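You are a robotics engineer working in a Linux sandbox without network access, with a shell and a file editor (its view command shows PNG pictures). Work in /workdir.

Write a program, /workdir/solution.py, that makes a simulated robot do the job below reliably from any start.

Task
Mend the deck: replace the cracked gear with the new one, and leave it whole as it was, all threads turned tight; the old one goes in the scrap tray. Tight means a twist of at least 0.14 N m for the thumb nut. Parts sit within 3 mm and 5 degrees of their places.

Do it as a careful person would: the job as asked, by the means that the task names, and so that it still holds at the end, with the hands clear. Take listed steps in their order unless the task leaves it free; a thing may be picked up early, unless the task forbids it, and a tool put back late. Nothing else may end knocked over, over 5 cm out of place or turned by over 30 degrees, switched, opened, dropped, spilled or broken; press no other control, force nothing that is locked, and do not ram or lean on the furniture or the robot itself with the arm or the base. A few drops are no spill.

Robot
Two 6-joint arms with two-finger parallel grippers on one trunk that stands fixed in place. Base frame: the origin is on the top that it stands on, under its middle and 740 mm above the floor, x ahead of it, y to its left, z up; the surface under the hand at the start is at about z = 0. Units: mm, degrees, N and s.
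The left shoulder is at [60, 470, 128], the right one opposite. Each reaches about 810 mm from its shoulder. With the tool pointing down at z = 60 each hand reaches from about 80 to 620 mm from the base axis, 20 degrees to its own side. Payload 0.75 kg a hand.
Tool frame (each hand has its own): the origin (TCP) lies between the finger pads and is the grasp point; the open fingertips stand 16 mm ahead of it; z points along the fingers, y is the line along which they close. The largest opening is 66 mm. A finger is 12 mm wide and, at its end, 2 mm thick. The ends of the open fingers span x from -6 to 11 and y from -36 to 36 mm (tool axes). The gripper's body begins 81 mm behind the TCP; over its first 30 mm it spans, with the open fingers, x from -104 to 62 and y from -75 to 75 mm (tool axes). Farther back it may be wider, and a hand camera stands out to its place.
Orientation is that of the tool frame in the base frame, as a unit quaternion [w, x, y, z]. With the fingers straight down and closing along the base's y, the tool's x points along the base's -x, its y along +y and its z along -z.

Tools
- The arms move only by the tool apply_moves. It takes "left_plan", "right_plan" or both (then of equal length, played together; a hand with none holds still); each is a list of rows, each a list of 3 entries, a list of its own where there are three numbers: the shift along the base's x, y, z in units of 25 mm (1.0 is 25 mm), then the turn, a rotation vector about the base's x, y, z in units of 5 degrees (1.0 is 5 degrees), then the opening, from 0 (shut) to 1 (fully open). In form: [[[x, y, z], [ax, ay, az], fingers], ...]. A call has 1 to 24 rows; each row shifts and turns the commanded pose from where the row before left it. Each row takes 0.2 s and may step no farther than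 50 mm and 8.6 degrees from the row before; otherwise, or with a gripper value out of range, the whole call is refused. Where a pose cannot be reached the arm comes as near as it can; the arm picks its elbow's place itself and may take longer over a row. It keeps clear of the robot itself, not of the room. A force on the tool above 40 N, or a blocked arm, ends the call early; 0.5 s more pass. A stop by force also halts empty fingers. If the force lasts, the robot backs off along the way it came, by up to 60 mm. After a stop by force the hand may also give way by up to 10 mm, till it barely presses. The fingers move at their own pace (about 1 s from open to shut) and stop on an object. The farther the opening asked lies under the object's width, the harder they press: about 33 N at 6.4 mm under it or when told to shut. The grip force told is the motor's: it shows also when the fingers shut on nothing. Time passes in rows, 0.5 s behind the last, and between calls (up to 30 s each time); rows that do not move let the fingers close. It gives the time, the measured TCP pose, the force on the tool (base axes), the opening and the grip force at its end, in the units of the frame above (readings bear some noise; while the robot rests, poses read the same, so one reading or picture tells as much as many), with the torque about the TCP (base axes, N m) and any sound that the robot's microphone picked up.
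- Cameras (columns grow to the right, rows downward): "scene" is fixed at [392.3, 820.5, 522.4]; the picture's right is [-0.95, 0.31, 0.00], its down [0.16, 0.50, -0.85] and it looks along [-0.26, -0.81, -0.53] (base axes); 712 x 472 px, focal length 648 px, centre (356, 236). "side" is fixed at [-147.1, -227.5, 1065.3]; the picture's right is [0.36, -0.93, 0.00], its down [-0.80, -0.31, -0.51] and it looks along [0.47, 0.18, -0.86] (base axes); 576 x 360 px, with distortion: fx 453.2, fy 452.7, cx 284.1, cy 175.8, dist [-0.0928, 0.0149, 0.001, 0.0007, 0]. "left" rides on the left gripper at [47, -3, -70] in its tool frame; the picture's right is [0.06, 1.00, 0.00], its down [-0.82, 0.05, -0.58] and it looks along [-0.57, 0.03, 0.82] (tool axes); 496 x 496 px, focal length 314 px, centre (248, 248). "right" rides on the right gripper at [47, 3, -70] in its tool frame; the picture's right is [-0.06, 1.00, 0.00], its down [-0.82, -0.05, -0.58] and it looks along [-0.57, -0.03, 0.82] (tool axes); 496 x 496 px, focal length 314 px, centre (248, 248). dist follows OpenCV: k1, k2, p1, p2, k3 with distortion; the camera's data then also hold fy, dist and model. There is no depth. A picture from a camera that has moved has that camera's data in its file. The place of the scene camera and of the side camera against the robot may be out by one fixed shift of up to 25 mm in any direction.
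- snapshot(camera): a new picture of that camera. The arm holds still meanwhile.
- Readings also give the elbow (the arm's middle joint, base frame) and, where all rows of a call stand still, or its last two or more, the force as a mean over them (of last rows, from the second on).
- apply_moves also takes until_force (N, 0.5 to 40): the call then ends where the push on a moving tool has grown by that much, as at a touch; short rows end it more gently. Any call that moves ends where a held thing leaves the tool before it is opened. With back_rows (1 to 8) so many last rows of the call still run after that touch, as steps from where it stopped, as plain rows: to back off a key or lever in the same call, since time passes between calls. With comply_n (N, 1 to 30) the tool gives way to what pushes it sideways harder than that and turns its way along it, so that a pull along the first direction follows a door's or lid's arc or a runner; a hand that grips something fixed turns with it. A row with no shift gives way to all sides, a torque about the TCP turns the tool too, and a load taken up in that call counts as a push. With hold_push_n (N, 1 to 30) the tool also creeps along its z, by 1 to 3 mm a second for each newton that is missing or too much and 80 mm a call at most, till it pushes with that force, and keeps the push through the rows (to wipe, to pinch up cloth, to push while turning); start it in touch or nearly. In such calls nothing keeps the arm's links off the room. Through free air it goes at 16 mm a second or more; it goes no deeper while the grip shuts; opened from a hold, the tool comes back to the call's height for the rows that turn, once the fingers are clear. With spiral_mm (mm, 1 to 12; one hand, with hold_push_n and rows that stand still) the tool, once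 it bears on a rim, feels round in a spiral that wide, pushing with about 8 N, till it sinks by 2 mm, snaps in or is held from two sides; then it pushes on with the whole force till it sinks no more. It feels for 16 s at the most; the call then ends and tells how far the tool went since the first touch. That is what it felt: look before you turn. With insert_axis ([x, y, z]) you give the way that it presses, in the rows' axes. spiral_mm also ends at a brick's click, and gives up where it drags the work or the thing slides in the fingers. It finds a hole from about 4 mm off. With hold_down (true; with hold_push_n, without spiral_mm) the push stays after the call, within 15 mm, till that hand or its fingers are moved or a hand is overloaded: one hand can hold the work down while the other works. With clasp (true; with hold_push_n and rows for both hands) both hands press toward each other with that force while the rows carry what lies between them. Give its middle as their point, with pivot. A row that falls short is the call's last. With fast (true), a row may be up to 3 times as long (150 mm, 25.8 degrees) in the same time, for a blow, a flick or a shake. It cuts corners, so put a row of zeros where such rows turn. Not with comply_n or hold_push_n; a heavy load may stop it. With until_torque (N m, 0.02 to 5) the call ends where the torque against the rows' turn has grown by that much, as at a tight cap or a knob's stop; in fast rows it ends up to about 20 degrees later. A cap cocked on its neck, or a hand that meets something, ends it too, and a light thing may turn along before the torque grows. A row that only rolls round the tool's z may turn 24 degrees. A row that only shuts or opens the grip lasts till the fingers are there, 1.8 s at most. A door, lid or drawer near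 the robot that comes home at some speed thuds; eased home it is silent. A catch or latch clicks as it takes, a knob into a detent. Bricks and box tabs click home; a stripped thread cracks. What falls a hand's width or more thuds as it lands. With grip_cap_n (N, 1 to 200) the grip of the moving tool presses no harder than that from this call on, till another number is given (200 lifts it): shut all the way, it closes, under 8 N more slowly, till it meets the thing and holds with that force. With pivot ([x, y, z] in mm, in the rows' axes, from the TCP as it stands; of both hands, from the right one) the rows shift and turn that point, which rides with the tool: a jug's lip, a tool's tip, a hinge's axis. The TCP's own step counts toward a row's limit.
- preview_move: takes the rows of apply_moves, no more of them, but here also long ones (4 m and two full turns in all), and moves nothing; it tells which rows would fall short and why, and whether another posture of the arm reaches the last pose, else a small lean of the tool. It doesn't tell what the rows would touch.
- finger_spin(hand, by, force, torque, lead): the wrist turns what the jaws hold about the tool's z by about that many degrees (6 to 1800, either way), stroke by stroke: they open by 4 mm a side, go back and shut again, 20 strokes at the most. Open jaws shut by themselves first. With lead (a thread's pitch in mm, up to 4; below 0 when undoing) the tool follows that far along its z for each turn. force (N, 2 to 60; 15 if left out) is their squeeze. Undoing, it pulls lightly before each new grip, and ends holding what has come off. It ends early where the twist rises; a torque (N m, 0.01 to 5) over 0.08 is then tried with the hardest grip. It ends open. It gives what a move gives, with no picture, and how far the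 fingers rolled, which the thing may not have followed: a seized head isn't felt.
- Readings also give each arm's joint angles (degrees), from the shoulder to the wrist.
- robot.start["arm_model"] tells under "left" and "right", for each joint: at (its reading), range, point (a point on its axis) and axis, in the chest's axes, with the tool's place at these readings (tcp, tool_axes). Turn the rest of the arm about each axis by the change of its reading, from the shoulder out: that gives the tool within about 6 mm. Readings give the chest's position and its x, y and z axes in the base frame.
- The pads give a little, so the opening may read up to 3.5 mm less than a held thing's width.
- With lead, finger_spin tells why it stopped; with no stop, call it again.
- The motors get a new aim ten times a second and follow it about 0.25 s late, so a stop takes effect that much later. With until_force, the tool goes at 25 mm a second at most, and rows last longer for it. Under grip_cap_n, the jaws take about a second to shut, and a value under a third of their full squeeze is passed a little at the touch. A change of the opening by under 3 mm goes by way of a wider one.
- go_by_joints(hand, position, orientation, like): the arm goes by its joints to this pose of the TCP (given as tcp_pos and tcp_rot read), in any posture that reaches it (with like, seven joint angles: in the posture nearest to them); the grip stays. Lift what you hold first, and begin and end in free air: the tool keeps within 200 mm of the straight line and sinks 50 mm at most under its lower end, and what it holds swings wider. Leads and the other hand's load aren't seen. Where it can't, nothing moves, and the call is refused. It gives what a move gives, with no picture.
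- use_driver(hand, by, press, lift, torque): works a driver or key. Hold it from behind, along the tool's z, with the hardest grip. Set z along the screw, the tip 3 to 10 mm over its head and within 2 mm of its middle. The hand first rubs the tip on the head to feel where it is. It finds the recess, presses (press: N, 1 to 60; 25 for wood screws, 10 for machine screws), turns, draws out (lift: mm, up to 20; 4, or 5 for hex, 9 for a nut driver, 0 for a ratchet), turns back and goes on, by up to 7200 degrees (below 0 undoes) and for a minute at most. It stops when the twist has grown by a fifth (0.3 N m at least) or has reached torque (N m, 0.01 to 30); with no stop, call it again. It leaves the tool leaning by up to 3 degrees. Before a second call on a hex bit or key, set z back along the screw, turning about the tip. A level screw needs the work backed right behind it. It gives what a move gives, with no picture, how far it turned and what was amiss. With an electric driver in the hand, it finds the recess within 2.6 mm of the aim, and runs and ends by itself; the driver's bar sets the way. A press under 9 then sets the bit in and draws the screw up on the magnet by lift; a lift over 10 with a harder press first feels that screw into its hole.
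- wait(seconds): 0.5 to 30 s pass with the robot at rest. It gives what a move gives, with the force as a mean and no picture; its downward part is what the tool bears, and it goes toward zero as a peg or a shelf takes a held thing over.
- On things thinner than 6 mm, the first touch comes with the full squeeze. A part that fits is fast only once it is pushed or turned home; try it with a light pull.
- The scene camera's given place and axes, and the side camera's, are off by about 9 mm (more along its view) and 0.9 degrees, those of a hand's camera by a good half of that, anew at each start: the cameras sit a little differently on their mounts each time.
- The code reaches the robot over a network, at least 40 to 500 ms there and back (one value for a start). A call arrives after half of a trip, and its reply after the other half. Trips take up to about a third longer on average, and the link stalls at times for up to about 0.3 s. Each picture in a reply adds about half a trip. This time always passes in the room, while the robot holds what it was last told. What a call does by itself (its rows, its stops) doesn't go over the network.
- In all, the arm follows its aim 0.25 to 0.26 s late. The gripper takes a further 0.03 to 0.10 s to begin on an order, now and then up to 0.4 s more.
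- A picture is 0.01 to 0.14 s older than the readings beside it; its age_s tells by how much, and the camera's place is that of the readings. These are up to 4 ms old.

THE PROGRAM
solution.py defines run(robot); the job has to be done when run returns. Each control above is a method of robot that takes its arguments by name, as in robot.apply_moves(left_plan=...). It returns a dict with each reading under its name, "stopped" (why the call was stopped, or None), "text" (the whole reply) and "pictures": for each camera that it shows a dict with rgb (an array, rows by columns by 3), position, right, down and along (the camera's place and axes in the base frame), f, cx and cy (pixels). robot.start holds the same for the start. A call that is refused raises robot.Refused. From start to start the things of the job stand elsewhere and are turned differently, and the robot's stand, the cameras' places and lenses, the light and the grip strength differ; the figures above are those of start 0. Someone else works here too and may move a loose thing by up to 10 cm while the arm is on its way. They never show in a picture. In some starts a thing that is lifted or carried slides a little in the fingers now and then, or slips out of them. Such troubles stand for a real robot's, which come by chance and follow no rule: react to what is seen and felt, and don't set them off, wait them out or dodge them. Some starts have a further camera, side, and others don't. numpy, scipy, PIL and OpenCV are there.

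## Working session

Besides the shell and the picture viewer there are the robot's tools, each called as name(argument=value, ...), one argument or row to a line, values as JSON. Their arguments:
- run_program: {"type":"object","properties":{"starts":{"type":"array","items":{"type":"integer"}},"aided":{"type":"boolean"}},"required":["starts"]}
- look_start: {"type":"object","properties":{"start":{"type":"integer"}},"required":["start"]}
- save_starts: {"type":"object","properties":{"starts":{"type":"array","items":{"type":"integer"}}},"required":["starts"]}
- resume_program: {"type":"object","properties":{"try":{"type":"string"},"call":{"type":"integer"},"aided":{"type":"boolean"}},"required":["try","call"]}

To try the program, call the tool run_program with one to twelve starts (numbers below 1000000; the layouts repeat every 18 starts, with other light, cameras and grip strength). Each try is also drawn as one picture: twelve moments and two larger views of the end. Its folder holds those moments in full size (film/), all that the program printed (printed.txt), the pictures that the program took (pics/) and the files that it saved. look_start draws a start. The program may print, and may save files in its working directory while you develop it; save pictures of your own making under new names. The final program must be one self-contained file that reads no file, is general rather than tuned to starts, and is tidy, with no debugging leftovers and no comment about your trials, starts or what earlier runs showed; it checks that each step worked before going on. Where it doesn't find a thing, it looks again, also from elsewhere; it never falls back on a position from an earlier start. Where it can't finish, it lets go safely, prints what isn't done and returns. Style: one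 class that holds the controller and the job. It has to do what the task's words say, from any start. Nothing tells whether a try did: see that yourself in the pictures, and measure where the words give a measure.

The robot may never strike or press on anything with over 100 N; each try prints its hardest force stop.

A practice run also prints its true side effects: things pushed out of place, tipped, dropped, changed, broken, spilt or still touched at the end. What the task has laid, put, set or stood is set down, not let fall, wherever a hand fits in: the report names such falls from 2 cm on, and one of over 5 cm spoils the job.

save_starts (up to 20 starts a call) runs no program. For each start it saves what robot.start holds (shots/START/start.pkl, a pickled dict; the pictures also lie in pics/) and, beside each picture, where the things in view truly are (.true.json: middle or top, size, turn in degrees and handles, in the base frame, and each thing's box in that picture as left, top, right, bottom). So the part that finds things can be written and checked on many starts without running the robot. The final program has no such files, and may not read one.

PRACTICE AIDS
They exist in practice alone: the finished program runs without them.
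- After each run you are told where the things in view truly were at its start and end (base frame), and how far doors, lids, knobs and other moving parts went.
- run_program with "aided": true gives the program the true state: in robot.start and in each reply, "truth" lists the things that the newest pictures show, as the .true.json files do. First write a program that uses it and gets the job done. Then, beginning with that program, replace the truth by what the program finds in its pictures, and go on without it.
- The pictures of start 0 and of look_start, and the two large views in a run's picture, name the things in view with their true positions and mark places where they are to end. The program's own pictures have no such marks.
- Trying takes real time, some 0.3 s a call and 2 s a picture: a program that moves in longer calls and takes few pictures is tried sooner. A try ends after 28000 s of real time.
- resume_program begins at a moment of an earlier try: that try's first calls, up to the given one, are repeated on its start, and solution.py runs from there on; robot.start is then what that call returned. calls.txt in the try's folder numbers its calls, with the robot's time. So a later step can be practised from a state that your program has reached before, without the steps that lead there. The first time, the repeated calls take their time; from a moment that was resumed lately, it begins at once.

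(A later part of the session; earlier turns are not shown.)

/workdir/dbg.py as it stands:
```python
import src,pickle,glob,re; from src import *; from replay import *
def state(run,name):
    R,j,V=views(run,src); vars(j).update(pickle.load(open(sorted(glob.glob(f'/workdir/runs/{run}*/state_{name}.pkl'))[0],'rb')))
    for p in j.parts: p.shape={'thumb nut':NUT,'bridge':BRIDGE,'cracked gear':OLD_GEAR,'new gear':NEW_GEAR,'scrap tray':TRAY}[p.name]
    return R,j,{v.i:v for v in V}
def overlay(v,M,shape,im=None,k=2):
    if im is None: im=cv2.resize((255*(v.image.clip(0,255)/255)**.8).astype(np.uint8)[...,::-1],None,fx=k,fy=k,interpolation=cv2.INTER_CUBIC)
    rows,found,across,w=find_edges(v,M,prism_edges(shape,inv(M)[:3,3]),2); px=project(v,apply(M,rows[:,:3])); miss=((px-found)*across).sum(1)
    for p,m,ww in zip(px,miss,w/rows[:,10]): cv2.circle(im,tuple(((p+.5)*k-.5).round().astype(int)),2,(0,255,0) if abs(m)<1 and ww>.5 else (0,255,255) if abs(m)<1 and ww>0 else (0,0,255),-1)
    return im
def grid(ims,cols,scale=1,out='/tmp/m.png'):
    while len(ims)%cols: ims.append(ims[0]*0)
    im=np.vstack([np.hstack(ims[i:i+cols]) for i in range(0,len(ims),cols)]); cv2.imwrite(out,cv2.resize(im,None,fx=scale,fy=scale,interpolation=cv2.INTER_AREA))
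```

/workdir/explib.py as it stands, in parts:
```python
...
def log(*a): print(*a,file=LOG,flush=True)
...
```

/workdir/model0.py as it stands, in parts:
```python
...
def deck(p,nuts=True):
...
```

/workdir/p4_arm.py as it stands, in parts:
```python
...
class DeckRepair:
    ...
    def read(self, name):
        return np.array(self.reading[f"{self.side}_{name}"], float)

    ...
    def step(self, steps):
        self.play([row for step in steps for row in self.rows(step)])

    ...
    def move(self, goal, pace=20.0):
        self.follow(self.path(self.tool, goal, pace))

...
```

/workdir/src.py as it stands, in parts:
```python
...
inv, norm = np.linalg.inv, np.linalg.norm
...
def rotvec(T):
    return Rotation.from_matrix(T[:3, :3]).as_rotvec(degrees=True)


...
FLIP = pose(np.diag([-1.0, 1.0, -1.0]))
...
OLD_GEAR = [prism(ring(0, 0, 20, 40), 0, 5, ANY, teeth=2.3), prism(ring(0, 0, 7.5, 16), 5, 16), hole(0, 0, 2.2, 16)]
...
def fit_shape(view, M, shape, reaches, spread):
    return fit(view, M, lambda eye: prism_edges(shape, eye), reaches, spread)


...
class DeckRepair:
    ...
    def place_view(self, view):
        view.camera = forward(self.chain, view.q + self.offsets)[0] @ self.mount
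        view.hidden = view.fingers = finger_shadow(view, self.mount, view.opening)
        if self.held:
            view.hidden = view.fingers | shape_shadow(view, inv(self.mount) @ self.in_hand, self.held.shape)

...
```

View /tmp/m.png

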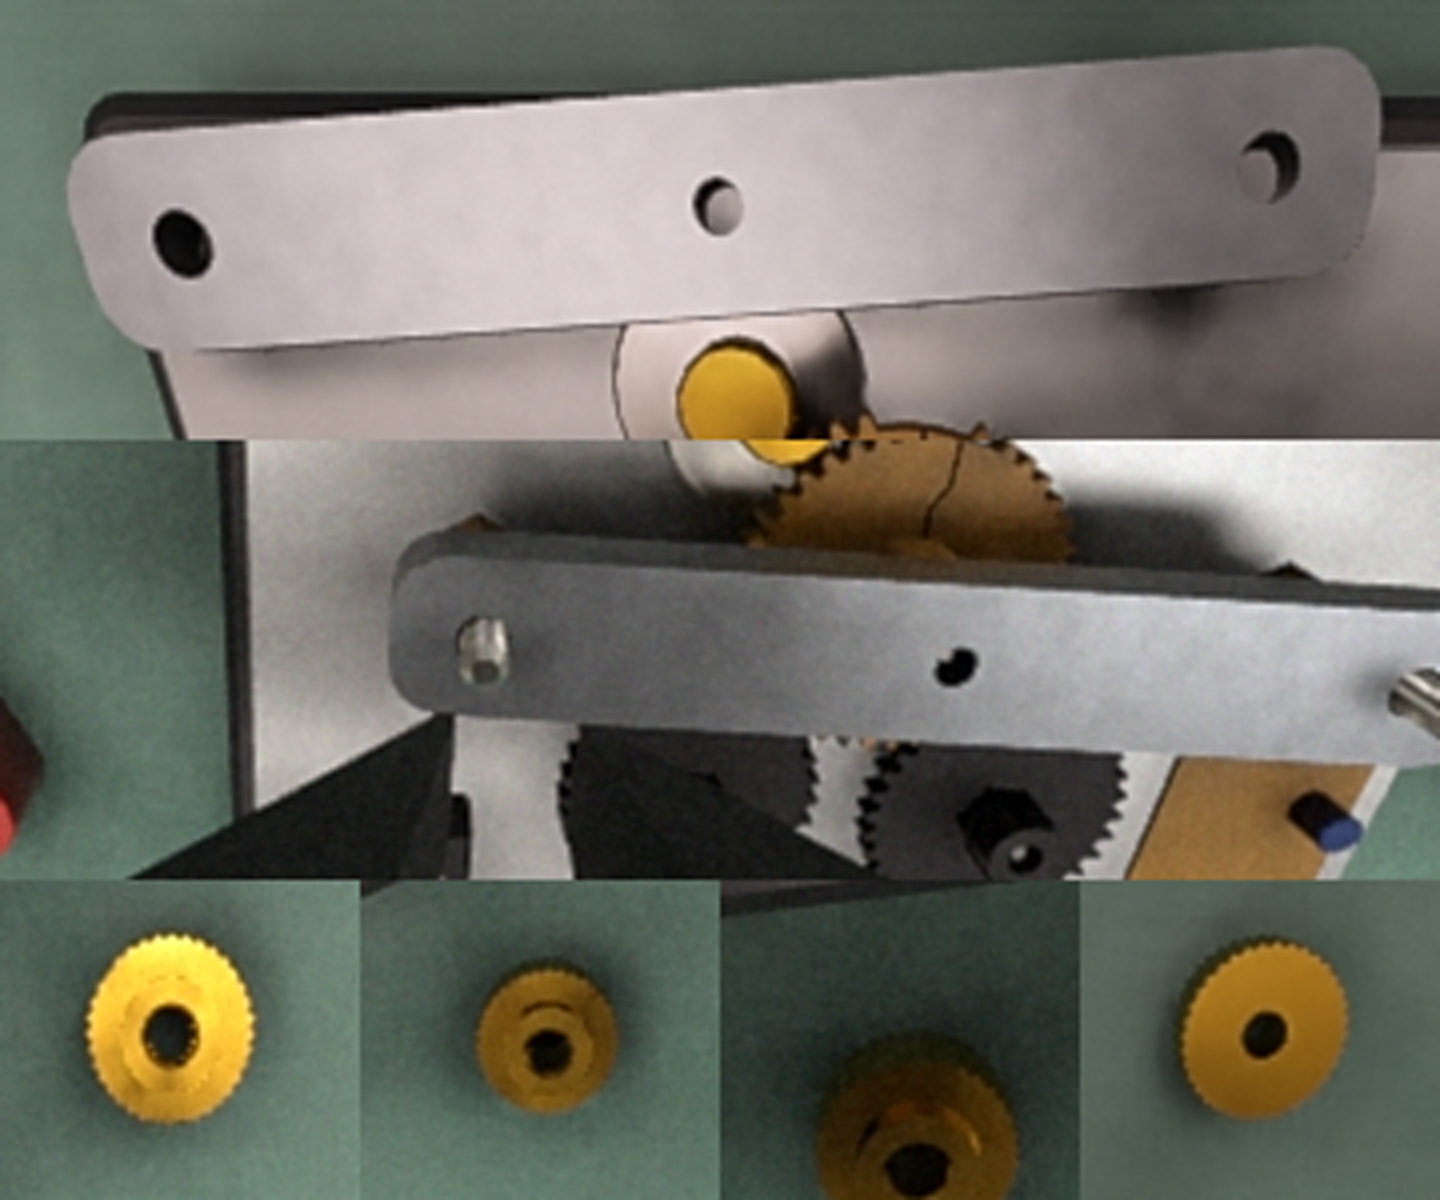

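```bash
cd /workdir && awk '/checkpoint s06/,0' runs/022_start23/trace.txt | grep -v " follow " | cut -c1-200 | head -150
```

```text
== checkpoint s06 call 234 t 426
 234 t426 hand_over new gear [368.23 148.51   0.58  -0.01   0.02  -0.  ] -> [368.23 148.51  23.58 -46.21] 
 235 t429 step [10] -> None [362.88 152.68 100.14] F[2.0, -2.8, 0.2] Tz-0.01 w31.7
 236 t429 seek_part view new gear [368.23 148.51   0.58  -0.01   0.02  -0.  ] 150 -> q1.00 n52 
 236 t429 hand_over new gear [370.61 148.84   0.58   0.     0.     0.  ] -> [370.61 148.84  23.58 -45.96] 
 237 t431 step [3] -> None [367.71 150.18 111.03] F[-2.6, 2.0, 0.0] Tz-0.01 w31.7
 238 t432 step [5] -> None [373.14 145.88  51.25] F[1.4, -0.1, 2.1] Tz-0.01 w31.7
 239 t432 locate view new gear [370.61 148.84   0.58   0.     0.     0.  ] [6] -> [370.67 149.03  -0.99   0.03   0.01   0.  ] 
 240 t434 step [3] -> None [369.36 149.2   23.13] F[-0.9, -0.7, 0.8] Tz-0.01 w31.7
 241 t434 locate view new gear [370.67 149.03  -0.99   0.     0.     0.  ] [6] -> [370.58 149.21  -0.39   0.03   0.01   0.  ] 
 242 t436 step [5] -> None [369.62 149.23  21.  ] F[-0.2, 0.2, 0.4] Tz-0.01 w31.7
 243 t437 step [5] -> None [370.28 149.7   20.54] F[1.2, -1.5, 4.6] Tz0.04 w31.7
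 244 t439 step [5] -> None [370.41 149.63  20.62] F[0.9, -1.6, 3.9] Tz0.0 w31.7
 245 t440 step [5] -> None [370.71 149.29  20.72] F[1.0, -1.1, 2.2] Tz0.01 w31.7
 246 t442 step [5] -> None [370.2  149.77  20.88] F[-0.2, -1.1, 0.6] Tz0.03 w31.7
 247 t444 step [5] -> None [371.01 148.91  21.93] F[0.6, -1.2, 0.7] Tz0.01 w31.7
 247 t444 settle [370.58 149.21  22.61 -45.96] 0.80 -> None n6 miss [-0.43  0.3   0.67  0.25  0.09  0.39]
 248 t445 set_fingers 0 -> None [371.42 149.38  21.92]F[0.9, -1.9, 1.6] Tz0.02 w13.9 g32.8
 249 t445 see_held view -> True [  0.78   0.07 -22.41  -0.05   0.68  -0.  ]
 250 t447 step [4] -> None [370.23 150.24  35.06] foot 12.66 F[1.0, -0.5, -2.3] Tz0.03 w13.7
 250 t447 pick_up new gear -> None 
 251 t451 step [18] -> None [176.58  87.08 116.4 ] foot 94.00 F[0.8, -0.7, -0.5] Tz-0.03 w13.7
 252 t451 see_held view -> True [  2.13   0.21 -24.08  -0.11  -0.12   0.  ]
 252 t451 fit_deck view -> q0.98 n153 [ 0.03  0.01 -0.08  0.    0.03  0.11]
 253 t453 step [4] -> None [176.32  87.98  87.73] foot 63.65 F[-0.4, -0.4, 1.3] Tz0.04 w13.7
 254 t453 see_held view -> True [  2.08   0.25 -24.07  -0.12   0.01   0.  ]
 254 t453 fit_deck view -> q0.97 n111 [-0.02  0.03 -0.09 -0.02 -0.03  0.1 ]
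 255 t455 step [5] -> None [176.23  87.95  81.34] foot 57.28 F[0.4, -0.4, -0.1] Tz0.02 w13.7
 255 t455 settle [176.4   88.28  80.48  53.36] 0.40 1.00 3 -> None n1 miss [ 0.17  0.33 -0.86  0.08  0.01  0.06]
 256 t457 step [10] -> None [177.23  89.58  69.67] foot 45.62 F[2.0, -5.6, 3.3] Tz-0.01 w13.7
 257 t458 step [3] -> None [176.99  89.57  66.23] foot 42.17 F[1.0, -2.1, 1.8] Tz0.0 w13.7
 258 t460 step [4] -> None [177.19  89.    58.64] foot 34.57 F[0.0, 0.0, 0.7] Tz-0.01 w13.9
 259 t461 step [4] -> None [176.94  88.99  55.94] foot 31.87 F[0.3, 1.4, 1.0] Tz-0.01 w13.9
 260 t462 set_fingers 23.70 -> None [176.93  89.08  55.4 ]F[-0.3, 0.4, 0.8] Tz0.01 w23.8 g0.1
 260 t462 release -> None 
 260 t462 insert -> None 
 261 t464 step [5] -> None [177.42  91.74 109.07] F[0.4, -1.1, -0.5] Tz0.01 w23.8
 262 t464 fit_deck view -> q0.81 n166 [-0.12  0.1  -0.03 -0.05 -0.03 -0.06]
 262 t464 locate view new gear [177.38  90.15  32.97  -0.04  -0.04 -36.71] [6] -> [177.49  90.05  31.2    0.22   0.24 -36.71] 
 262 t464 on_seat new gear -> True [('gear', [177.0, 93.0, 41.0], 71.0, 0), ('gear bridge', [179.0, 278.0, 5.0], -57.0, 0), ('cracked gear', [394.0, -9.0, 12.0], -151.0, 0)]
== checkpoint s07 call 263 t 466
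 263 t466 hand_over bridge [182.7  274.3    0.3    0.     0.   -57.65] -> [182.7  274.3   18.3  -57.65] 
 264 t469 step [16] -> None [181.52 272.64 112.9 ] F[0.0, -2.1, -0.1] Tz0.04 w35.8
 265 t469 seek_part view bridge [182.7  274.3    0.3    0.     0.   -57.65] 150 -> q1.00 n65 
 265 t469 hand_over bridge [182.5  274.58   0.3    0.     0.   -57.77] -> [182.5  274.58  18.3  -57.77] 
 266 t471 step [2] -> None [183.99 275.8  112.34] F[-0.9, 0.8, 0.5] Tz0.03 w35.8
 267 t472 step [5] -> None [180.17 277.    43.87] F[0.3, -1.3, 1.1] Tz0.05 w35.8
 268 t472 locate view bridge [182.5  274.58   0.3    0.     0.   -57.77] [6] -> [182.4  274.62   0.42   0.03   0.05 -57.77] 
 269 t474 step [3] -> None [181.81 274.69  22.56] F[-0.3, 0.5, 1.7] Tz0.01 w35.8
 270 t474 locate view bridge [182.4  274.62   0.42   0.     0.   -57.77] [6] -> [182.4  274.42   0.43   0.04   0.06 -57.76] 
 271 t476 step [5] -> None [182.73 273.47  17.02] F[0.4, 0.9, 0.7] Tz-0.02 w35.8
 272 t478 step [5] -> None [183.21 273.84  17.77] F[0.2, 0.0, 0.9] Tz-0.03 w35.8
 273 t479 step [5] -> None [184.14 274.67  18.6 ] F[0.4, -0.1, 1.2] Tz-0.02 w35.8
 274 t481 step [5] -> None [183.33 274.68  18.87] F[0.3, 0.8, 1.1] Tz0.02 w35.8
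 275 t482 step [5] -> None [182.89 274.02  17.75] F[0.8, -0.1, 1.7] Tz0.02 w35.8
 275 t482 settle [182.4  274.42  18.43 -57.76] 0.80 -> None n5 miss [-0.49  0.4   0.69 -0.    0.07 -0.27]
 276 t484 set_fingers 0 -> None [182.72 274.3   17.08]F[-0.1, 1.0, 3.5] Tz-0.01 w17.3 g32.5
 277 t484 see_held view -> True [  0.18   0.04 -16.83  -0.01   0.11  -0.23]
 278 t485 step [4] -> None [181.23 273.2   33.39] foot 16.56 F[0.3, 0.4, -2.8] Tz0.0 w17.3
 278 t485 pick_up bridge -> None 
 279 t488 step [10] -> None [178.4   89.3  111.72] foot 94.89 F[-0.8, 3.3, -0.2] Tz-0.01 w17.3
 280 t488 see_held view -> True [  0.23   0.06 -16.89   0.     0.03  -0.28]
 280 t488 fit_deck view -> q0.88 n97 [ 0.01 -0.12  0.06  0.03  0.02 -0.16]
 281 t490 step [3] -> None [178.07  90.48  93.62] foot 76.73 F[1.5, -0.7, 0.8] Tz-0.02 w17.3
 282 t490 see_held view -> True [  0.15   0.02 -16.74   0.03   0.16  -0.23]
 282 t490 fit_deck view -> q0.89 n78 [0.29 0.14 0.2  0.02 0.04 0.03]
 283 t492 step [5] -> None [177.03  89.67  86.9 ] foot 70.16 F[-0.4, -0.2, 0.3] Tz-0.02 w17.3
 284 t493 step [5] -> None [176.7   90.49  86.35] foot 69.61 F[0.9, 0.1, 0.5] Tz0.0 w17.3
 285 t495 step [5] -> None [177.85  89.47  85.97] foot 69.22 F[0.5, 0.1, 0.8] Tz0.04 w17.3
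 286 t497 step [5] -> None [177.66  89.89  85.86] foot 69.11 F[0.9, -1.0, 1.0] Tz-0.01 w17.3
 286 t497 settle [177.53  90.28  86.44 -36.61] 0.40 1.00 0.50 -> None n4 miss [-0.13  0.39  0.58 -0.    0.08 -0.02]
 287 t499 step [10] -> None [176.99  90.62  76.82] foot 60.08 F[1.7, -4.5, 2.4] Tz-0.05 w17.3
 288 t500 step [3] -> None [177.03  90.25  73.54] foot 56.79 F[1.0, -0.3, 0.5] Tz-0.01 w17.3
 289 t502 step [4] -> None [176.74  90.52  67.67] foot 50.92 F[-0.3, -0.1, -0.3] Tz-0.01 w17.3
 290 t503 set_fingers 27.30 -> None [176.93  90.7   67.04]F[0.4, 0.9, 1.0] Tz-0.02 w27.1 g0.1
 290 t503 release -> None 
 290 t503 insert -> None 
 291 t507 step [15] -> None [177.62  89.54 116.63] F[-0.2, 0.5, -0.3] Tz-0.03 w27.1
 292 t507 fit_deck view -> q0.90 n192 [-0.31 -0.11  0.    0.01 -0.06  0.09]
 292 t507 locate view bridge [177.33  90.08  50.     0.03  -0.05 -36.75] [6] -> [177.13  90.25  49.57   0.71  -0.02 -36.83] 
 292 t507 on_seat bridge -> True [('gear bridge', [176.0, 94.0, 55.0], -36.0, 0)]
== checkpoint s08 call 293 t 508
 293 t508 hand_over thumb nut [244.64 188.02   2.3    0.     0.   -56.71] -> [244.64 188.02  21.3  -56.78] 
 294 t512 step [16] -> None [245.6  185.45 112.44] F[2.0, -1.7, -0.1] Tz0.0 w37.2
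 295 t512 seek_part view thumb nut [244.64 188.02   2.3    0.     0.   -56.71] 150 -> q0.95 n55 
 295 t512 hand_over thumb nut [244.26 187.67   2.3    0.     0.     0.03] -> [244.26 187.67  21.3  -41.87] 
 296 t513 step [3] -> None [244.74 188.28 111.46] F[0.1, -0.9, 0.0] Tz0.0 w37.2
 297 t515 step [5] -> None [245.14 187.89  47.03] F[0.5, -0.9, 0.6] Tz-0.03 w37.2
 298 t515 locate view thumb nut [244.26 187.67   2.3    0.     0.     0.03] [6] -> [244.45 187.23   2.32  -0.     0.01   0.02] 
 299 t517 step [3] -> None [244.85 187.29  25.69] F[-0.1, -0.5, 1.3] Tz-0.01 w37.2
 300 t517 locate view thumb nut [244.45 187.23   2.32   0.     0.     0.02] [6] -> [244.33 187.33   2.33   0.01   0.01   0.02] 
 301 t518 step [5] -> None [243.77 188.54  20.24] F[-0.3, -0.4, 1.0] Tz0.02 w37.2
 302 t520 step [5] -> None [243.03 189.27  20.25] F[1.0, -0.1, 2.0] Tz-0.05 w37.2
 303 t522 step [5] -> None [243.57 188.33  20.58] F[0.4, 0.0, 1.3] Tz0.03 w37.2
 304 t523 step [5] -> None [245.39 186.1   21.66] F[0.9, 0.1, 0.2] Tz0.02 w37.2
 305 t525 step [5] -> None [245.31 186.19  21.49] F[0.9, 0.0, 0.2] Tz0.05 w37.2
 306 t527 step [5] -> None [245.29 186.24  21.28] F[0.9, -0.4, 0.9] Tz0.0 w37.2
 307 t528 step [5] -> None [243.98 188.11  20.62] F[0.6, -1.7, -0.1] Tz-0.01 w37.2
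 307 t528 settle [244.33 187.33  21.33 -41.87] 0.80 -> None n7 miss [ 0.35 -0.78  0.71 -0.35 -0.15 -0.06]
 308 t530 set_fingers 0 -> None [243.5  187.8   19.95]F[1.1, -1.8, 1.6] Tz-0.02 w18.7 g32.8
 309 t530 see_held view -> True [  0.57  -0.25 -17.68   0.03   0.93   0.  ]
 310 t531 step [4] -> None [243.33 188.3   35.88] foot 18.19 F[-1.0, 0.4, -2.2] Tz0.0 w18.7
 310 t531 pick_up thumb nut -> None 
 311 t536 step [18] -> None [136.56 119.25 112.37] foot 94.69 F[-0.3, 1.7, -1.1] Tz-0.01 w18.7
 312 t536 see_held view -> True [  1.24  -0.18 -17.68   0.09   0.06  -0.  ]
 312 t536 fit_deck view -> q0.90 n125 [ 0.17  0.14 -0.45  0.05 -0.04 -0.09]
 313 t537 step [3] -> None [135.43 116.72  92.57] foot 74.90 F[0.9, 0.1, 1.7] Tz-0.04 w18.7
 314 t537 see_held view -> True [  1.37  -0.19 -17.72   0.1   -0.33  -0.  ]
 314 t537 fit_deck view -> q0.85 n103 [ 0.32 -0.09 -0.43  0.   -0.02 -0.02]
 315 t539 step [5] -> None [133.99 119.69  86.19] foot 68.49 F[0.4, -0.8, 1.0] Tz-0.01 w18.7
 316 t541 step [5] -> None [134.44 120.41  86.5 ] foot 68.78 F[0.6, -2.7, 0.2] Tz0.02 w18.7
 317 t542 step [5] -> None [135.38 121.2   86.87] foot 69.16 F[-0.7, 0.2, 7.2] Tz0.0 w18.7
 318 t544 step [5] -> None [135.59 120.29  86.59] foot 68.87 F[0.4, -0.2, 8.3] Tz0.03 w18.7
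 318 t544 settle [135.33 120.4   86.77  53.14] 0.40 1.00 3 -> None n4 miss [-0.27  0.11  0.18  0.15 -0.14 -0.06]
 319 t547 step [10] -> None [134.41 119.81  83.65] foot 65.93 F[-0.9, -2.6, 6.7] Tz-0.03 w18.7
 320 t548 step [5] -> None [134.92 124.08  84.53] foot 66.83 F[0.1, 0.3, -1.6] Tz-0.04 w18.7
 321 t548 see_held view -> True [  0.89  -0.2  -17.84   0.06   0.18  -0.  ]
 321 t548 fit_deck view -> q0.75 n92 [-0.69  3.78 -0.35 -0.02 -0.01 -1.83]
 322 t550 step [2] -> None [136.27 124.14  93.81] foot 75.97 F[0.3, -1.3, -1.9] Tz0.0 w18.7
 323 t550 see_held view -> True [  0.93  -0.17 -17.92   0.07   0.22  -0.  ]
 323 t550 fit_deck view -> q0.90 n110 [-0.12 -0.06 -0.63  0.08 -0.06 -0.05]
 324 t552 step [5] -> None [137.54 124.18  95.42] foot 77.50 F[0.6, -3.0, 0.4] Tz0.0 w18.7
 325 t553 step [5] -> None [136.34 126.27  90.37] foot 72.45 F[0.6, -1.2, 0.5] Tz-0.02 w18.7
 326 t555 step [5] -> None [136.6  125.39  88.95] foot 71.02 F[-0.1, 0.1, 0.6] Tz0.02 w18.7
 327 t556 step [5] -> None [136.27 125.67  87.43] foot 69.51 F[0.6, 0.6, 0.7] Tz-0.01 w18.7
 327 t556 settle [135.85 125.8   86.79  51.27] 0.40 1.00 3 -> None n4 miss [-0.42  0.13 -0.64  0.33  0.07 -0.08]
 328 t559 step [10] -> None [135.24 124.93  83.68] foot 65.75 F[-0.2, -0.2, 12.5] Tz0.02 w18.7
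 329 t561 step [5] -> None [135.33 128.48  85.  ] foot 67.09 F[0.0, -0.1, -0.4] Tz0.0 w18.7
 330 t561 see_held view -> True [  0.59  -0.22 -18.02   0.07   0.18  -0.  ]
 330 t561 fit_deck view -> q0.86 n106 [-0.47  3.12 -0.47  0.08 -0.06 -1.36]
 331 t562 step [2] -> None [136.37 128.32  90.3 ] foot 72.28 F[0.9, -2.3, -0.9] Tz0.02 w18.7
 332 t562 see_held view -> True [  0.7   -0.2  -18.1    0.07  -0.    -0.  ]
 332 t562 fit_deck view -> q0.88 n111 [-0.02 -0.09 -0.57  0.07 -0.06 -0.01]
 333 t564 step [5] -> None [136.22 129.01  92.55] foot 74.45 F[0.6, -1.3, 0.3] Tz-0.01 w18.7
 334 t566 step [5] -> None [135.93 129.84  91.94] foot 73.83 F[0.2, -1.6, 0.0] Tz0.02 w18.7
 335 t567 step [5] -> None [135.92 129.92  89.53] foot 71.42 F[0.3, 1.1, 0.9] Tz0.03 w18.7
 336 t569 step [5] -> None [137.29 129.87  88.73] foot 70.62 F[0.0, -1.1, 0.3] Tz0.05 w18.7
 337 t571 step [5] -> None [136.87 131.65  87.3 ] foot 69.20 F[0.8, 1.0, 0.0] Tz0.0 w18.7
 338 t572 step [5] -> None [137.19 129.42  86.77] foot 68.67 F[0.7, 0.4, 1.2] Tz0.0 w18.7
 339 t574 step [5] -> None [136.4  130.08  86.48] foot 68.37 F[0.1, -1.8, 0.8] Tz-0.03 w18.7
 339 t574 settle [136.39 130.17  87.04  49.9 ] 0.40 1.00 3 -> None n7 miss [-0.01  0.09  0.56  0.09  0.04 -0.08]
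 340 t577 step [10] -> None [135.63 129.68  83.85] foot 65.74 F[0.7, -1.3, 9.0] Tz0.0 w18.7
 341 t578 step [5] -> None [135.67 131.83  83.83] foot 65.72 F[0.8, -3.1, -1.5] Tz0.04 w18.7
 341 t578 free_place thumb nut -> [300.   144.     0.     0.     0.   -53.64] 
 341 t578 hand_over thumb nut [300.   144.     0.     0.     0.   -53.64] -> [300.   144.    19.   -53.64] 
 342 t582 step [17] -> None [299.48 140.46 113.07] foot 94.97 F[-0.4, 2.6, -0.2] Tz0.02 w18.7
 343 t582 see_held view -> True [  0.11  -0.22 -18.22   0.08   0.84  -0.  ]
 344 t584 step [6] -> None [301.52 143.31  34.38] foot 16.17 F[0.7, -0.2, 0.5] Tz0.0 w18.7
 345 t586 step [6] -> None [301.42 144.54  20.5 ] foot 2.28 F[-1.9, 1.5, 13.5] Tz0.02 w18.7
 346 t589 set_fingers 28.80 -> None [301.42 144.45  20.5 ]F[-0.6, -0.7, -0.8] Tz-0.02 w28.8 g0.1
```

```bash
cd /workdir && awk '/checkpoint s07/,0' runs/022_start24/trace.txt | grep -v " follow \| step " | cut -c1-200 | head -24; echo; grep -n "calibrate\|fit_deck\|seek_deck" runs/022_start20/trace.txt | cut -c1-140 | head -42; echo; sed -n '/checkpoint s01/,/checkpoint s02/p' runs/022_start18/trace.txt | grep " step \|!!" | cut -c1-160
```

```text
== checkpoint s07 call 224 t 384
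 224 t384 hand_over bridge [198.34 190.18   0.85   0.     0.   -63.38] -> [198.34 190.18  18.85 -63.38] 
 226 t386 seek_part view bridge [198.34 190.18   0.85   0.     0.   -63.38] 150 -> None 
 238 t399 seek_part view bridge -> None 
 238 t399 seek_part view bridge -> q1.00 n63 
 238 t399 seek_part view bridge -> q1.00 n63 
 238 t399 seek_part view bridge -> None 
 238 t399 seek_part view bridge -> None 
 238 t399 seek_part view bridge -> None 
 238 t399 hand_over bridge [198.48 189.86   0.31  -0.02  -0.02 -63.47] -> [198.48 189.86  18.31 -63.47] 
 240 t406 seek_part view bridge [198.48 189.86   0.31  -0.02  -0.02 -63.47] 150 -> None 
 252 t418 seek_part view bridge -> None 
 252 t418 seek_part view bridge -> q1.00 n63 
 252 t418 seek_part view bridge -> q1.00 n63 
 252 t418 seek_part view bridge -> None 
 252 t418 seek_part view bridge -> None 
 252 t418 seek_part view bridge -> None 
 252 t418 hand_over bridge [198.56 189.85   0.13  -0.    -0.01 -63.51] -> [198.56 189.85  18.13 -63.51] 
 254 t427 seek_part view bridge [198.56 189.85   0.13  -0.    -0.01 -63.51] 150 -> None 
 266 t440 seek_part view bridge -> None 
 266 t440 seek_part view bridge -> q1.00 n63 
 266 t440 seek_part view bridge -> q1.00 n63 
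 266 t440 seek_part view bridge -> None 
 266 t440 seek_part view bridge -> None 

13:  12 t12 seek_deck view -> q0.90 n331 
14:  12 t12 seek_deck view -> q0.81 n321 
15:  12 t12 seek_deck view -> None 
16:  12 t12 seek_deck view -> None 
17:  12 t12 seek_deck view -> None 
18:  12 t12 calibrate [1] [ 49.37  -3.97 -66.65 -28.83 -26.3   83.52] -> 0.30 
21:  14 t22 fit_deck view 12 -> q0.42 n167 [ 1.02  0.51  1.86 -0.68 -0.34 -0.3 ]
24:  16 t24 fit_deck view 12 -> q0.38 n152 [ 3.92 -4.27  2.39  0.13 -0.56 -0.41]
27:  18 t29 fit_deck view 12 -> q0.34 n115 [ 1.09  0.95  1.16 -0.3  -0.12 -0.48]
30:  20 t32 fit_deck view 12 -> q0.37 n109 [ 1.65  0.04  1.59 -0.35 -1.21 -0.19]
33:  22 t34 fit_deck view 12 -> q0.41 n158 [-0.52  0.15  2.32 -0.38  0.55 -0.3 ]
40:  27 t39 fit_deck view -> q0.31 n114 [ 0.84  0.61  0.62  0.02 -0.07  0.11]
53:  39 t52 seek_deck view -> q0.88 n334 
54:  39 t52 seek_deck view -> None 
55:  39 t52 seek_deck view -> q0.88 n360 
56:  39 t52 seek_deck view -> q0.82 n328 
57:  39 t52 seek_deck view -> None 
58:  39 t52 seek_deck view -> None 
59:  39 t52 seek_deck view -> None 
74:  51 t74 seek_deck view -> q0.89 n333 
75:  51 t74 seek_deck view -> q0.81 n322 
76:  51 t74 seek_deck view -> None 
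77:  51 t74 seek_deck view -> None 
78:  51 t74 seek_deck view -> None 
79:  51 t74 calibrate [1] [ 49.28  -4.03 -66.64 -28.8  -26.24  83.53] -> 0.28 
82:  53 t84 fit_deck view 12 -> q0.45 n174 [ 3.61 -2.49  1.82 -0.7  -0.26 -0.16]
85:  55 t86 fit_deck view 12 -> q0.41 n155 [-0.1  -0.78  2.37 -0.01 -0.43 -0.28]
88:  57 t91 fit_deck view 12 -> q0.35 n119 [ 0.3   1.5   1.19 -0.41 -0.04 -0.34]
91:  59 t94 fit_deck view 12 -> q0.38 n109 [ 0.96  0.73  1.85 -0.41 -1.23 -0.04]
94:  61 t96 fit_deck view 12 -> q0.85 n320 [ 7.47 -7.28  2.24 -0.3   0.64 -0.15]
95:  61 t96 calibrate [2] [ 49.28  -4.03 -66.64 -28.8  -26.24  83.53] -> 0.45 
102:  66 t101 fit_deck view -> q0.91 n340 [ 0.36  0.12 -0.03 -0.05 -0.05  0.  ]
117:  78 t114 seek_deck view -> q0.89 n337 
118:  78 t114 seek_deck view -> q0.80 n318 
119:  78 t114 seek_deck view -> None 
120:  78 t114 seek_deck view -> None 
121:  78 t114 seek_deck view -> None 
122:  78 t114 calibrate [1] [ 49.35  -4.   -66.63 -28.83 -26.28  83.52] -> 0.29 
125:  80 t122 fit_deck view 12 -> q0.87 n336 [ 9.57 -6.88  1.52 -0.29 -0.31 -0.22]
126:  80 t122 calibrate [2] [ 49.35  -4.   -66.63 -28.83 -26.28  83.52] -> 0.41 
129:  82 t125 fit_deck view 12 -> q0.87 n332 [-0.56  0.22  0.09  0.5  -0.19 -0.07]
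130:  82 t125 calibrate [3] [ 49.35  -4.   -66.63 -28.83 -26.28  83.52] -> 0.51 

  24 t39 step [4] -> None [101.1  298.82 114.14] F[0.7, -1.9, 0.9] Tz0.0 w28.1
  26 t41 step [3] -> None [100.12 299.88  76.67] F[0.8, 0.2, 1.0] Tz-0.01 w28.1
  28 t42 step [2] -> None [101.05 299.24  68.49] F[0.5, -0.8, 1.6] Tz0.04 w28.1
  29 t44 step [5] -> None [100.41 299.78  67.21] F[-0.9, -1.3, 0.9] Tz-0.04 w28.1
  30 t46 step [5] -> None [100.57 298.93  67.66] F[0.6, 0.6, 1.1] Tz-0.03 w28.1
  32 t48 step [2] -> None [100.57 298.88  67.53] F[0.0, 0.3, -1.4] Tz0.02 w17.2
   !! stopped in row 7 (left hand): the force on the tool passed its limit at 40 N (the readings are from after the stop); the commanded pose is now the measure
  33 t50 step [13] RAISED the arm was stopped (stopped in row 7 (left hand): the force on the tool passed its limit at 40 N (the readings are from after the sto
  36 t53 step [4] -> None [100.65 297.46  81.54] F[-0.7, 0.0, -2.3] Tz-0.03 w27.3
  37 t55 step [5] -> None [101.54 298.53 170.79] F[0.0, -0.3, -2.0] Tz0.0 w27.3
  39 t57 step [3] -> None [ 99.56 295.99 112.25] F[0.8, -0.7, 1.9] Tz-0.02 w28.1
  41 t59 step [3] -> None [100.81 299.5   77.1 ] F[-0.6, -1.1, 1.5] Tz-0.01 w28.1
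  43 t60 step [2] -> None [101.54 297.08  68.87] F[0.4, -0.6, 2.0] Tz-0.02 w28.1
  44 t62 step [5] -> None [100.84 299.04  67.25] F[0.3, -1.6, 1.1] Tz0.0 w28.1
  45 t63 step [5] -> None [101.13 297.69  68.69] F[-0.3, 0.3, 2.4] Tz-0.02 w28.1
  47 t66 step [2] -> None [100.81 297.94  67.95] F[-0.2, 1.3, -1.0] Tz0.02 w17.2
   !! stopped in row 7 (left hand): the force on the tool passed its limit at 44 N (the readings are from after the stop); the commanded pose is now the measure
  48 t68 step [13] RAISED the arm was stopped (stopped in row 7 (left hand): the force on the tool passed its limit at 44 N (the readings are from after the sto
  51 t71 step [4] -> None [100.72 296.51  81.73] F[0.1, 0.0, -1.4] Tz-0.01 w27.3
  52 t73 step [5] -> None [101.36 299.23 172.02] F[0.2, 0.3, -2.2] Tz0.01 w27.3
  54 t74 step [3] -> None [100.6  296.39 114.18] F[1.6, 0.3, 1.6] Tz-0.02 w28.1
  56 t76 step [3] -> None [ 99.71 297.86  78.4 ] F[1.1, -0.7, 1.7] Tz-0.02 w28.1
  58 t77 step [3] -> None [101.22 296.87  68.65] F[0.0, 0.4, 1.5] Tz0.02 w28.1
  60 t80 step [2] -> None [100.92 297.55  67.87] F[-1.9, -1.4, -4.6] Tz0.03 w17.2
  61 t83 step [13] -> None [104.96 270.89  66.45] F[-2.1, 16.8, 7.7] Tz0.15 w17.2
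  62 t86 step [13] -> None [105.7  261.68  66.48] F[-1.3, 14.9, 4.3] Tz0.08 w17.2
  63 t87 step [4] -> None [105.86 261.63  66.6 ] F[-2.3, -0.8, 3.8] Tz0.15 w17.2
  65 t90 step [4] -> None [106.89 260.68 112.13] F[-0.3, -0.3, -2.6] Tz0.04 w28.1
```

```bash
cd /workdir && cat > an31.py <<'E'
from dbg import *
import sys
for run,st,a,b in (('022_start19','t01',140,230),('022_start21','t01',140,224),('022_start23','t01',130,188),('022_start25','t01',150,420)):
    R,j,V=state(run,st); out=[]
    for c,v in V.items():
        if a<c<b and 12<v.opening<15:
            j.place_view(v); bare=SimpleNamespace(**{**vars(v),'hidden':v.fingers})
            f=fit_shape(bare,inv(j.mount)@j.in_hand,OLD_GEAR,(12,8,5,3,2,2),(0.5,10,0.5,4,1,4)); M=FLIP@j.mount@f.M
            out.append('%d:%.1f,%.1f,%.1f/%.0f w%.1f'%(c,*M[:3,3],rotvec(M)[1],v.opening)+('' if f.quality>.6 else '?'))
    print(run,'  '.join(out[::max(1,len(out)//24)]))
E
python3 an31.py
```

```text
022_start19 151:-2.9,-0.0,-20.1/-2 w13.6?  157:-2.6,-0.1,-24.0/2 w13.4  159:-2.9,0.0,-23.6/2 w13.4  161:-2.2,-0.0,-22.2/-4 w13.4  163:-2.9,-0.1,-23.7/2 w13.4  165:-2.5,0.0,-24.3/2 w13.4  167:-2.9,-0.0,-23.7/2 w13.4  169:-1.3,-0.1,-20.9/-8 w13.4?  173:-2.3,-0.0,-24.4/2 w13.4  175:-2.3,-0.1,-24.0/-3 w13.4  177:-2.9,-0.0,-25.6/2 w13.4  179:-2.2,-0.1,-22.9/-5 w13.4?  181:-3.2,-0.0,-25.2/2 w13.4  183:-2.5,-0.1,-26.2/2 w13.4  185:-3.2,-0.0,-25.2/2 w13.4  187:-2.8,-0.1,-21.7/-5 w13.4?  191:-2.8,-0.0,-25.7/2 w13.4  193:-2.5,0.0,-24.1/-2 w13.4  195:-2.5,-0.0,-26.2/2 w13.4  197:-2.3,-0.1,-22.8/-5 w13.4?  199:-2.5,-0.2,-21.5/-6 w13.4?  201:-2.7,-0.0,-25.9/2 w13.4  203:-3.2,-0.1,-25.1/2 w13.4  205:-2.3,-0.1,-22.7/-5 w13.4?  209:-2.6,-0.0,-26.0/2 w13.4  211:-2.8,0.0,-24.1/-1 w13.4  213:-3.2,0.1,-25.2/2 w13.4  215:-2.5,-0.3,-21.4/-9 w13.4?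  217:-2.2,-0.2,-21.4/-7 w13.4?  219:-2.8,-0.0,-25.7/2 w13.4  221:-3.2,-0.1,-25.0/2 w13.4  223:-2.2,-0.1,-18.9/-12 w13.4?  227:-2.5,0.1,-24.5/-1 w13.4  229:-3.2,0.0,-25.3/2 w13.4
022_start21 157:-1.4,0.1,-22.3/-2 w13.5?  163:-0.7,-0.1,-22.8/-6 w13.4?  165:-1.4,-0.0,-24.4/3 w13.4  167:-1.4,-0.1,-24.3/2 w13.4  169:-1.5,0.1,-24.0/3 w13.4  171:-1.6,0.1,-24.0/3 w13.4  173:-1.3,-0.2,-24.5/3 w13.4  175:-1.4,-0.1,-24.4/3 w13.4  179:-0.3,-0.1,-25.2/3 w13.4  181:-0.4,-0.1,-22.1/-5 w13.4?  183:-0.9,-0.1,-23.9/3 w13.4  185:-1.0,-0.1,-23.7/3 w13.4  187:-1.0,0.1,-23.5/3 w13.4  189:-0.9,-0.0,-23.8/3 w13.4  191:-1.0,-0.2,-23.7/3 w13.4  193:-0.9,-0.1,-23.9/3 w13.4  197:-1.2,0.1,-23.4/3 w13.4  199:-0.0,-0.3,-21.2/-7 w13.4?  201:-1.1,-0.0,-23.5/3 w13.4  203:-1.0,-0.1,-23.7/2 w13.4  205:-1.0,0.1,-23.4/3 w13.4  207:-1.0,-0.0,-23.5/3 w13.4  209:-1.0,-0.2,-23.7/3 w13.4  211:-0.9,-0.1,-23.8/3 w13.4  215:-0.2,0.0,-24.7/3 w13.4  217:-1.3,-0.1,-23.1/3 w13.4  219:-1.1,-0.0,-23.5/3 w13.4  221:-1.1,-0.2,-23.5/3 w13.4  223:-1.0,0.1,-23.3/3 w13.4
022_start23 157:-3.0,-0.4,-21.4/-0 w13.7?  163:-2.8,-0.3,-21.6/2 w13.7  165:-2.2,-0.1,-22.5/2 w13.7  167:-2.1,-0.2,-22.5/1 w13.7  169:-2.3,-0.2,-22.2/2 w13.7  171:-2.0,-0.1,-22.6/2 w13.7  173:-1.8,-0.1,-22.8/1 w13.7  175:-2.3,-0.3,-22.3/2 w13.7  179:-2.0,-0.1,-22.7/2 w13.7  181:-3.2,-0.2,-20.9/2 w13.7  183:-2.3,-0.2,-22.2/2 w13.7  185:-2.1,-0.1,-22.4/2 w13.7  187:-2.3,-0.1,-22.2/2 w13.7
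022_start25 154:-0.2,1.0,-22.4/5 w13.5?  169:-1.9,0.1,-21.4/2 w13.5  179:-1.4,0.2,-22.1/1 w13.5  189:-1.3,0.2,-22.3/1 w13.5  199:-1.6,0.2,-21.7/2 w13.5  209:-1.7,0.2,-21.5/2 w13.5  221:-1.8,0.1,-21.5/2 w13.5  231:-1.7,0.1,-21.5/2 w13.5  241:-1.7,0.1,-21.4/2 w13.5  251:-2.0,0.1,-20.9/2 w13.5  261:-1.2,0.1,-22.0/1 w13.5  271:-1.7,0.1,-21.2/2 w13.5  283:-1.8,0.1,-21.2/2 w13.5  293:-1.4,0.1,-21.7/2 w13.5  303:-1.8,0.0,-21.0/2 w13.5  313:-1.2,0.2,-21.8/1 w13.5  323:-2.1,0.1,-20.5/2 w13.5  333:-1.9,0.1,-20.9/2 w13.5  345:-1.2,0.2,-21.8/2 w13.5  355:-1.2,0.2,-21.8/2 w13.5  365:-2.1,0.0,-20.4/2 w13.5  375:-1.3,0.2,-21.4/2 w13.5  385:-2.0,0.0,-20.4/2 w13.5  395:-1.2,0.2,-21.6/2 w13.5  407:-1.2,0.2,-21.4/2 w13.5  417:-1.5,0.2,-21.0/2 w13.5
```

```bash
cd /workdir
cat > an32.py <<'E'
from dbg import *
import re,pickle
data=[]
for s in range(18,27):
    run=f'022_start{s}'; txt=open(glob.glob(f'runs/{run}/trace.txt')[0]).read()
    R,j,V=state(run,'s02')
    for m in re.finditer(r'^ *(\d+) t\d+ see_held view -> (\w+)',txt,re.M):
        c=int(m[1]); v=V[c]; j.held=None; j.place_view(v)
        if c<330 or s in (23,): data.append((s,c,v,j.mount,[l for l in R.log[:c+1] if 'truth' in l[2] and l[2]['truth']][-1][2]['truth']))
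pickle.dump([(s,c,SimpleNamespace(**{**vars(v),'image':v.image.astype(np.float16)}),m,t) for s,c,v,m,t in data],open('/tmp/held.pkl','wb'))
ims=[]
for s,c,v,m,t in data:
    if 18<v.opening<20:
        im=(255*(v.image.clip(0,255)/255)**.6).astype(np.uint8)[130:270,180:320,::-1].copy(); im=cv2.resize(im,None,fx=2,fy=2,interpolation=cv2.INTER_CUBIC); cv2.putText(im,f'{s} {c}',(3,12),0,.45,(0,255,255),1); ims.append(im)
print(len(ims)); grid(ims[:40:2]+ims[-10::2],5)
E
python3 an32.py
```

```text
70
```

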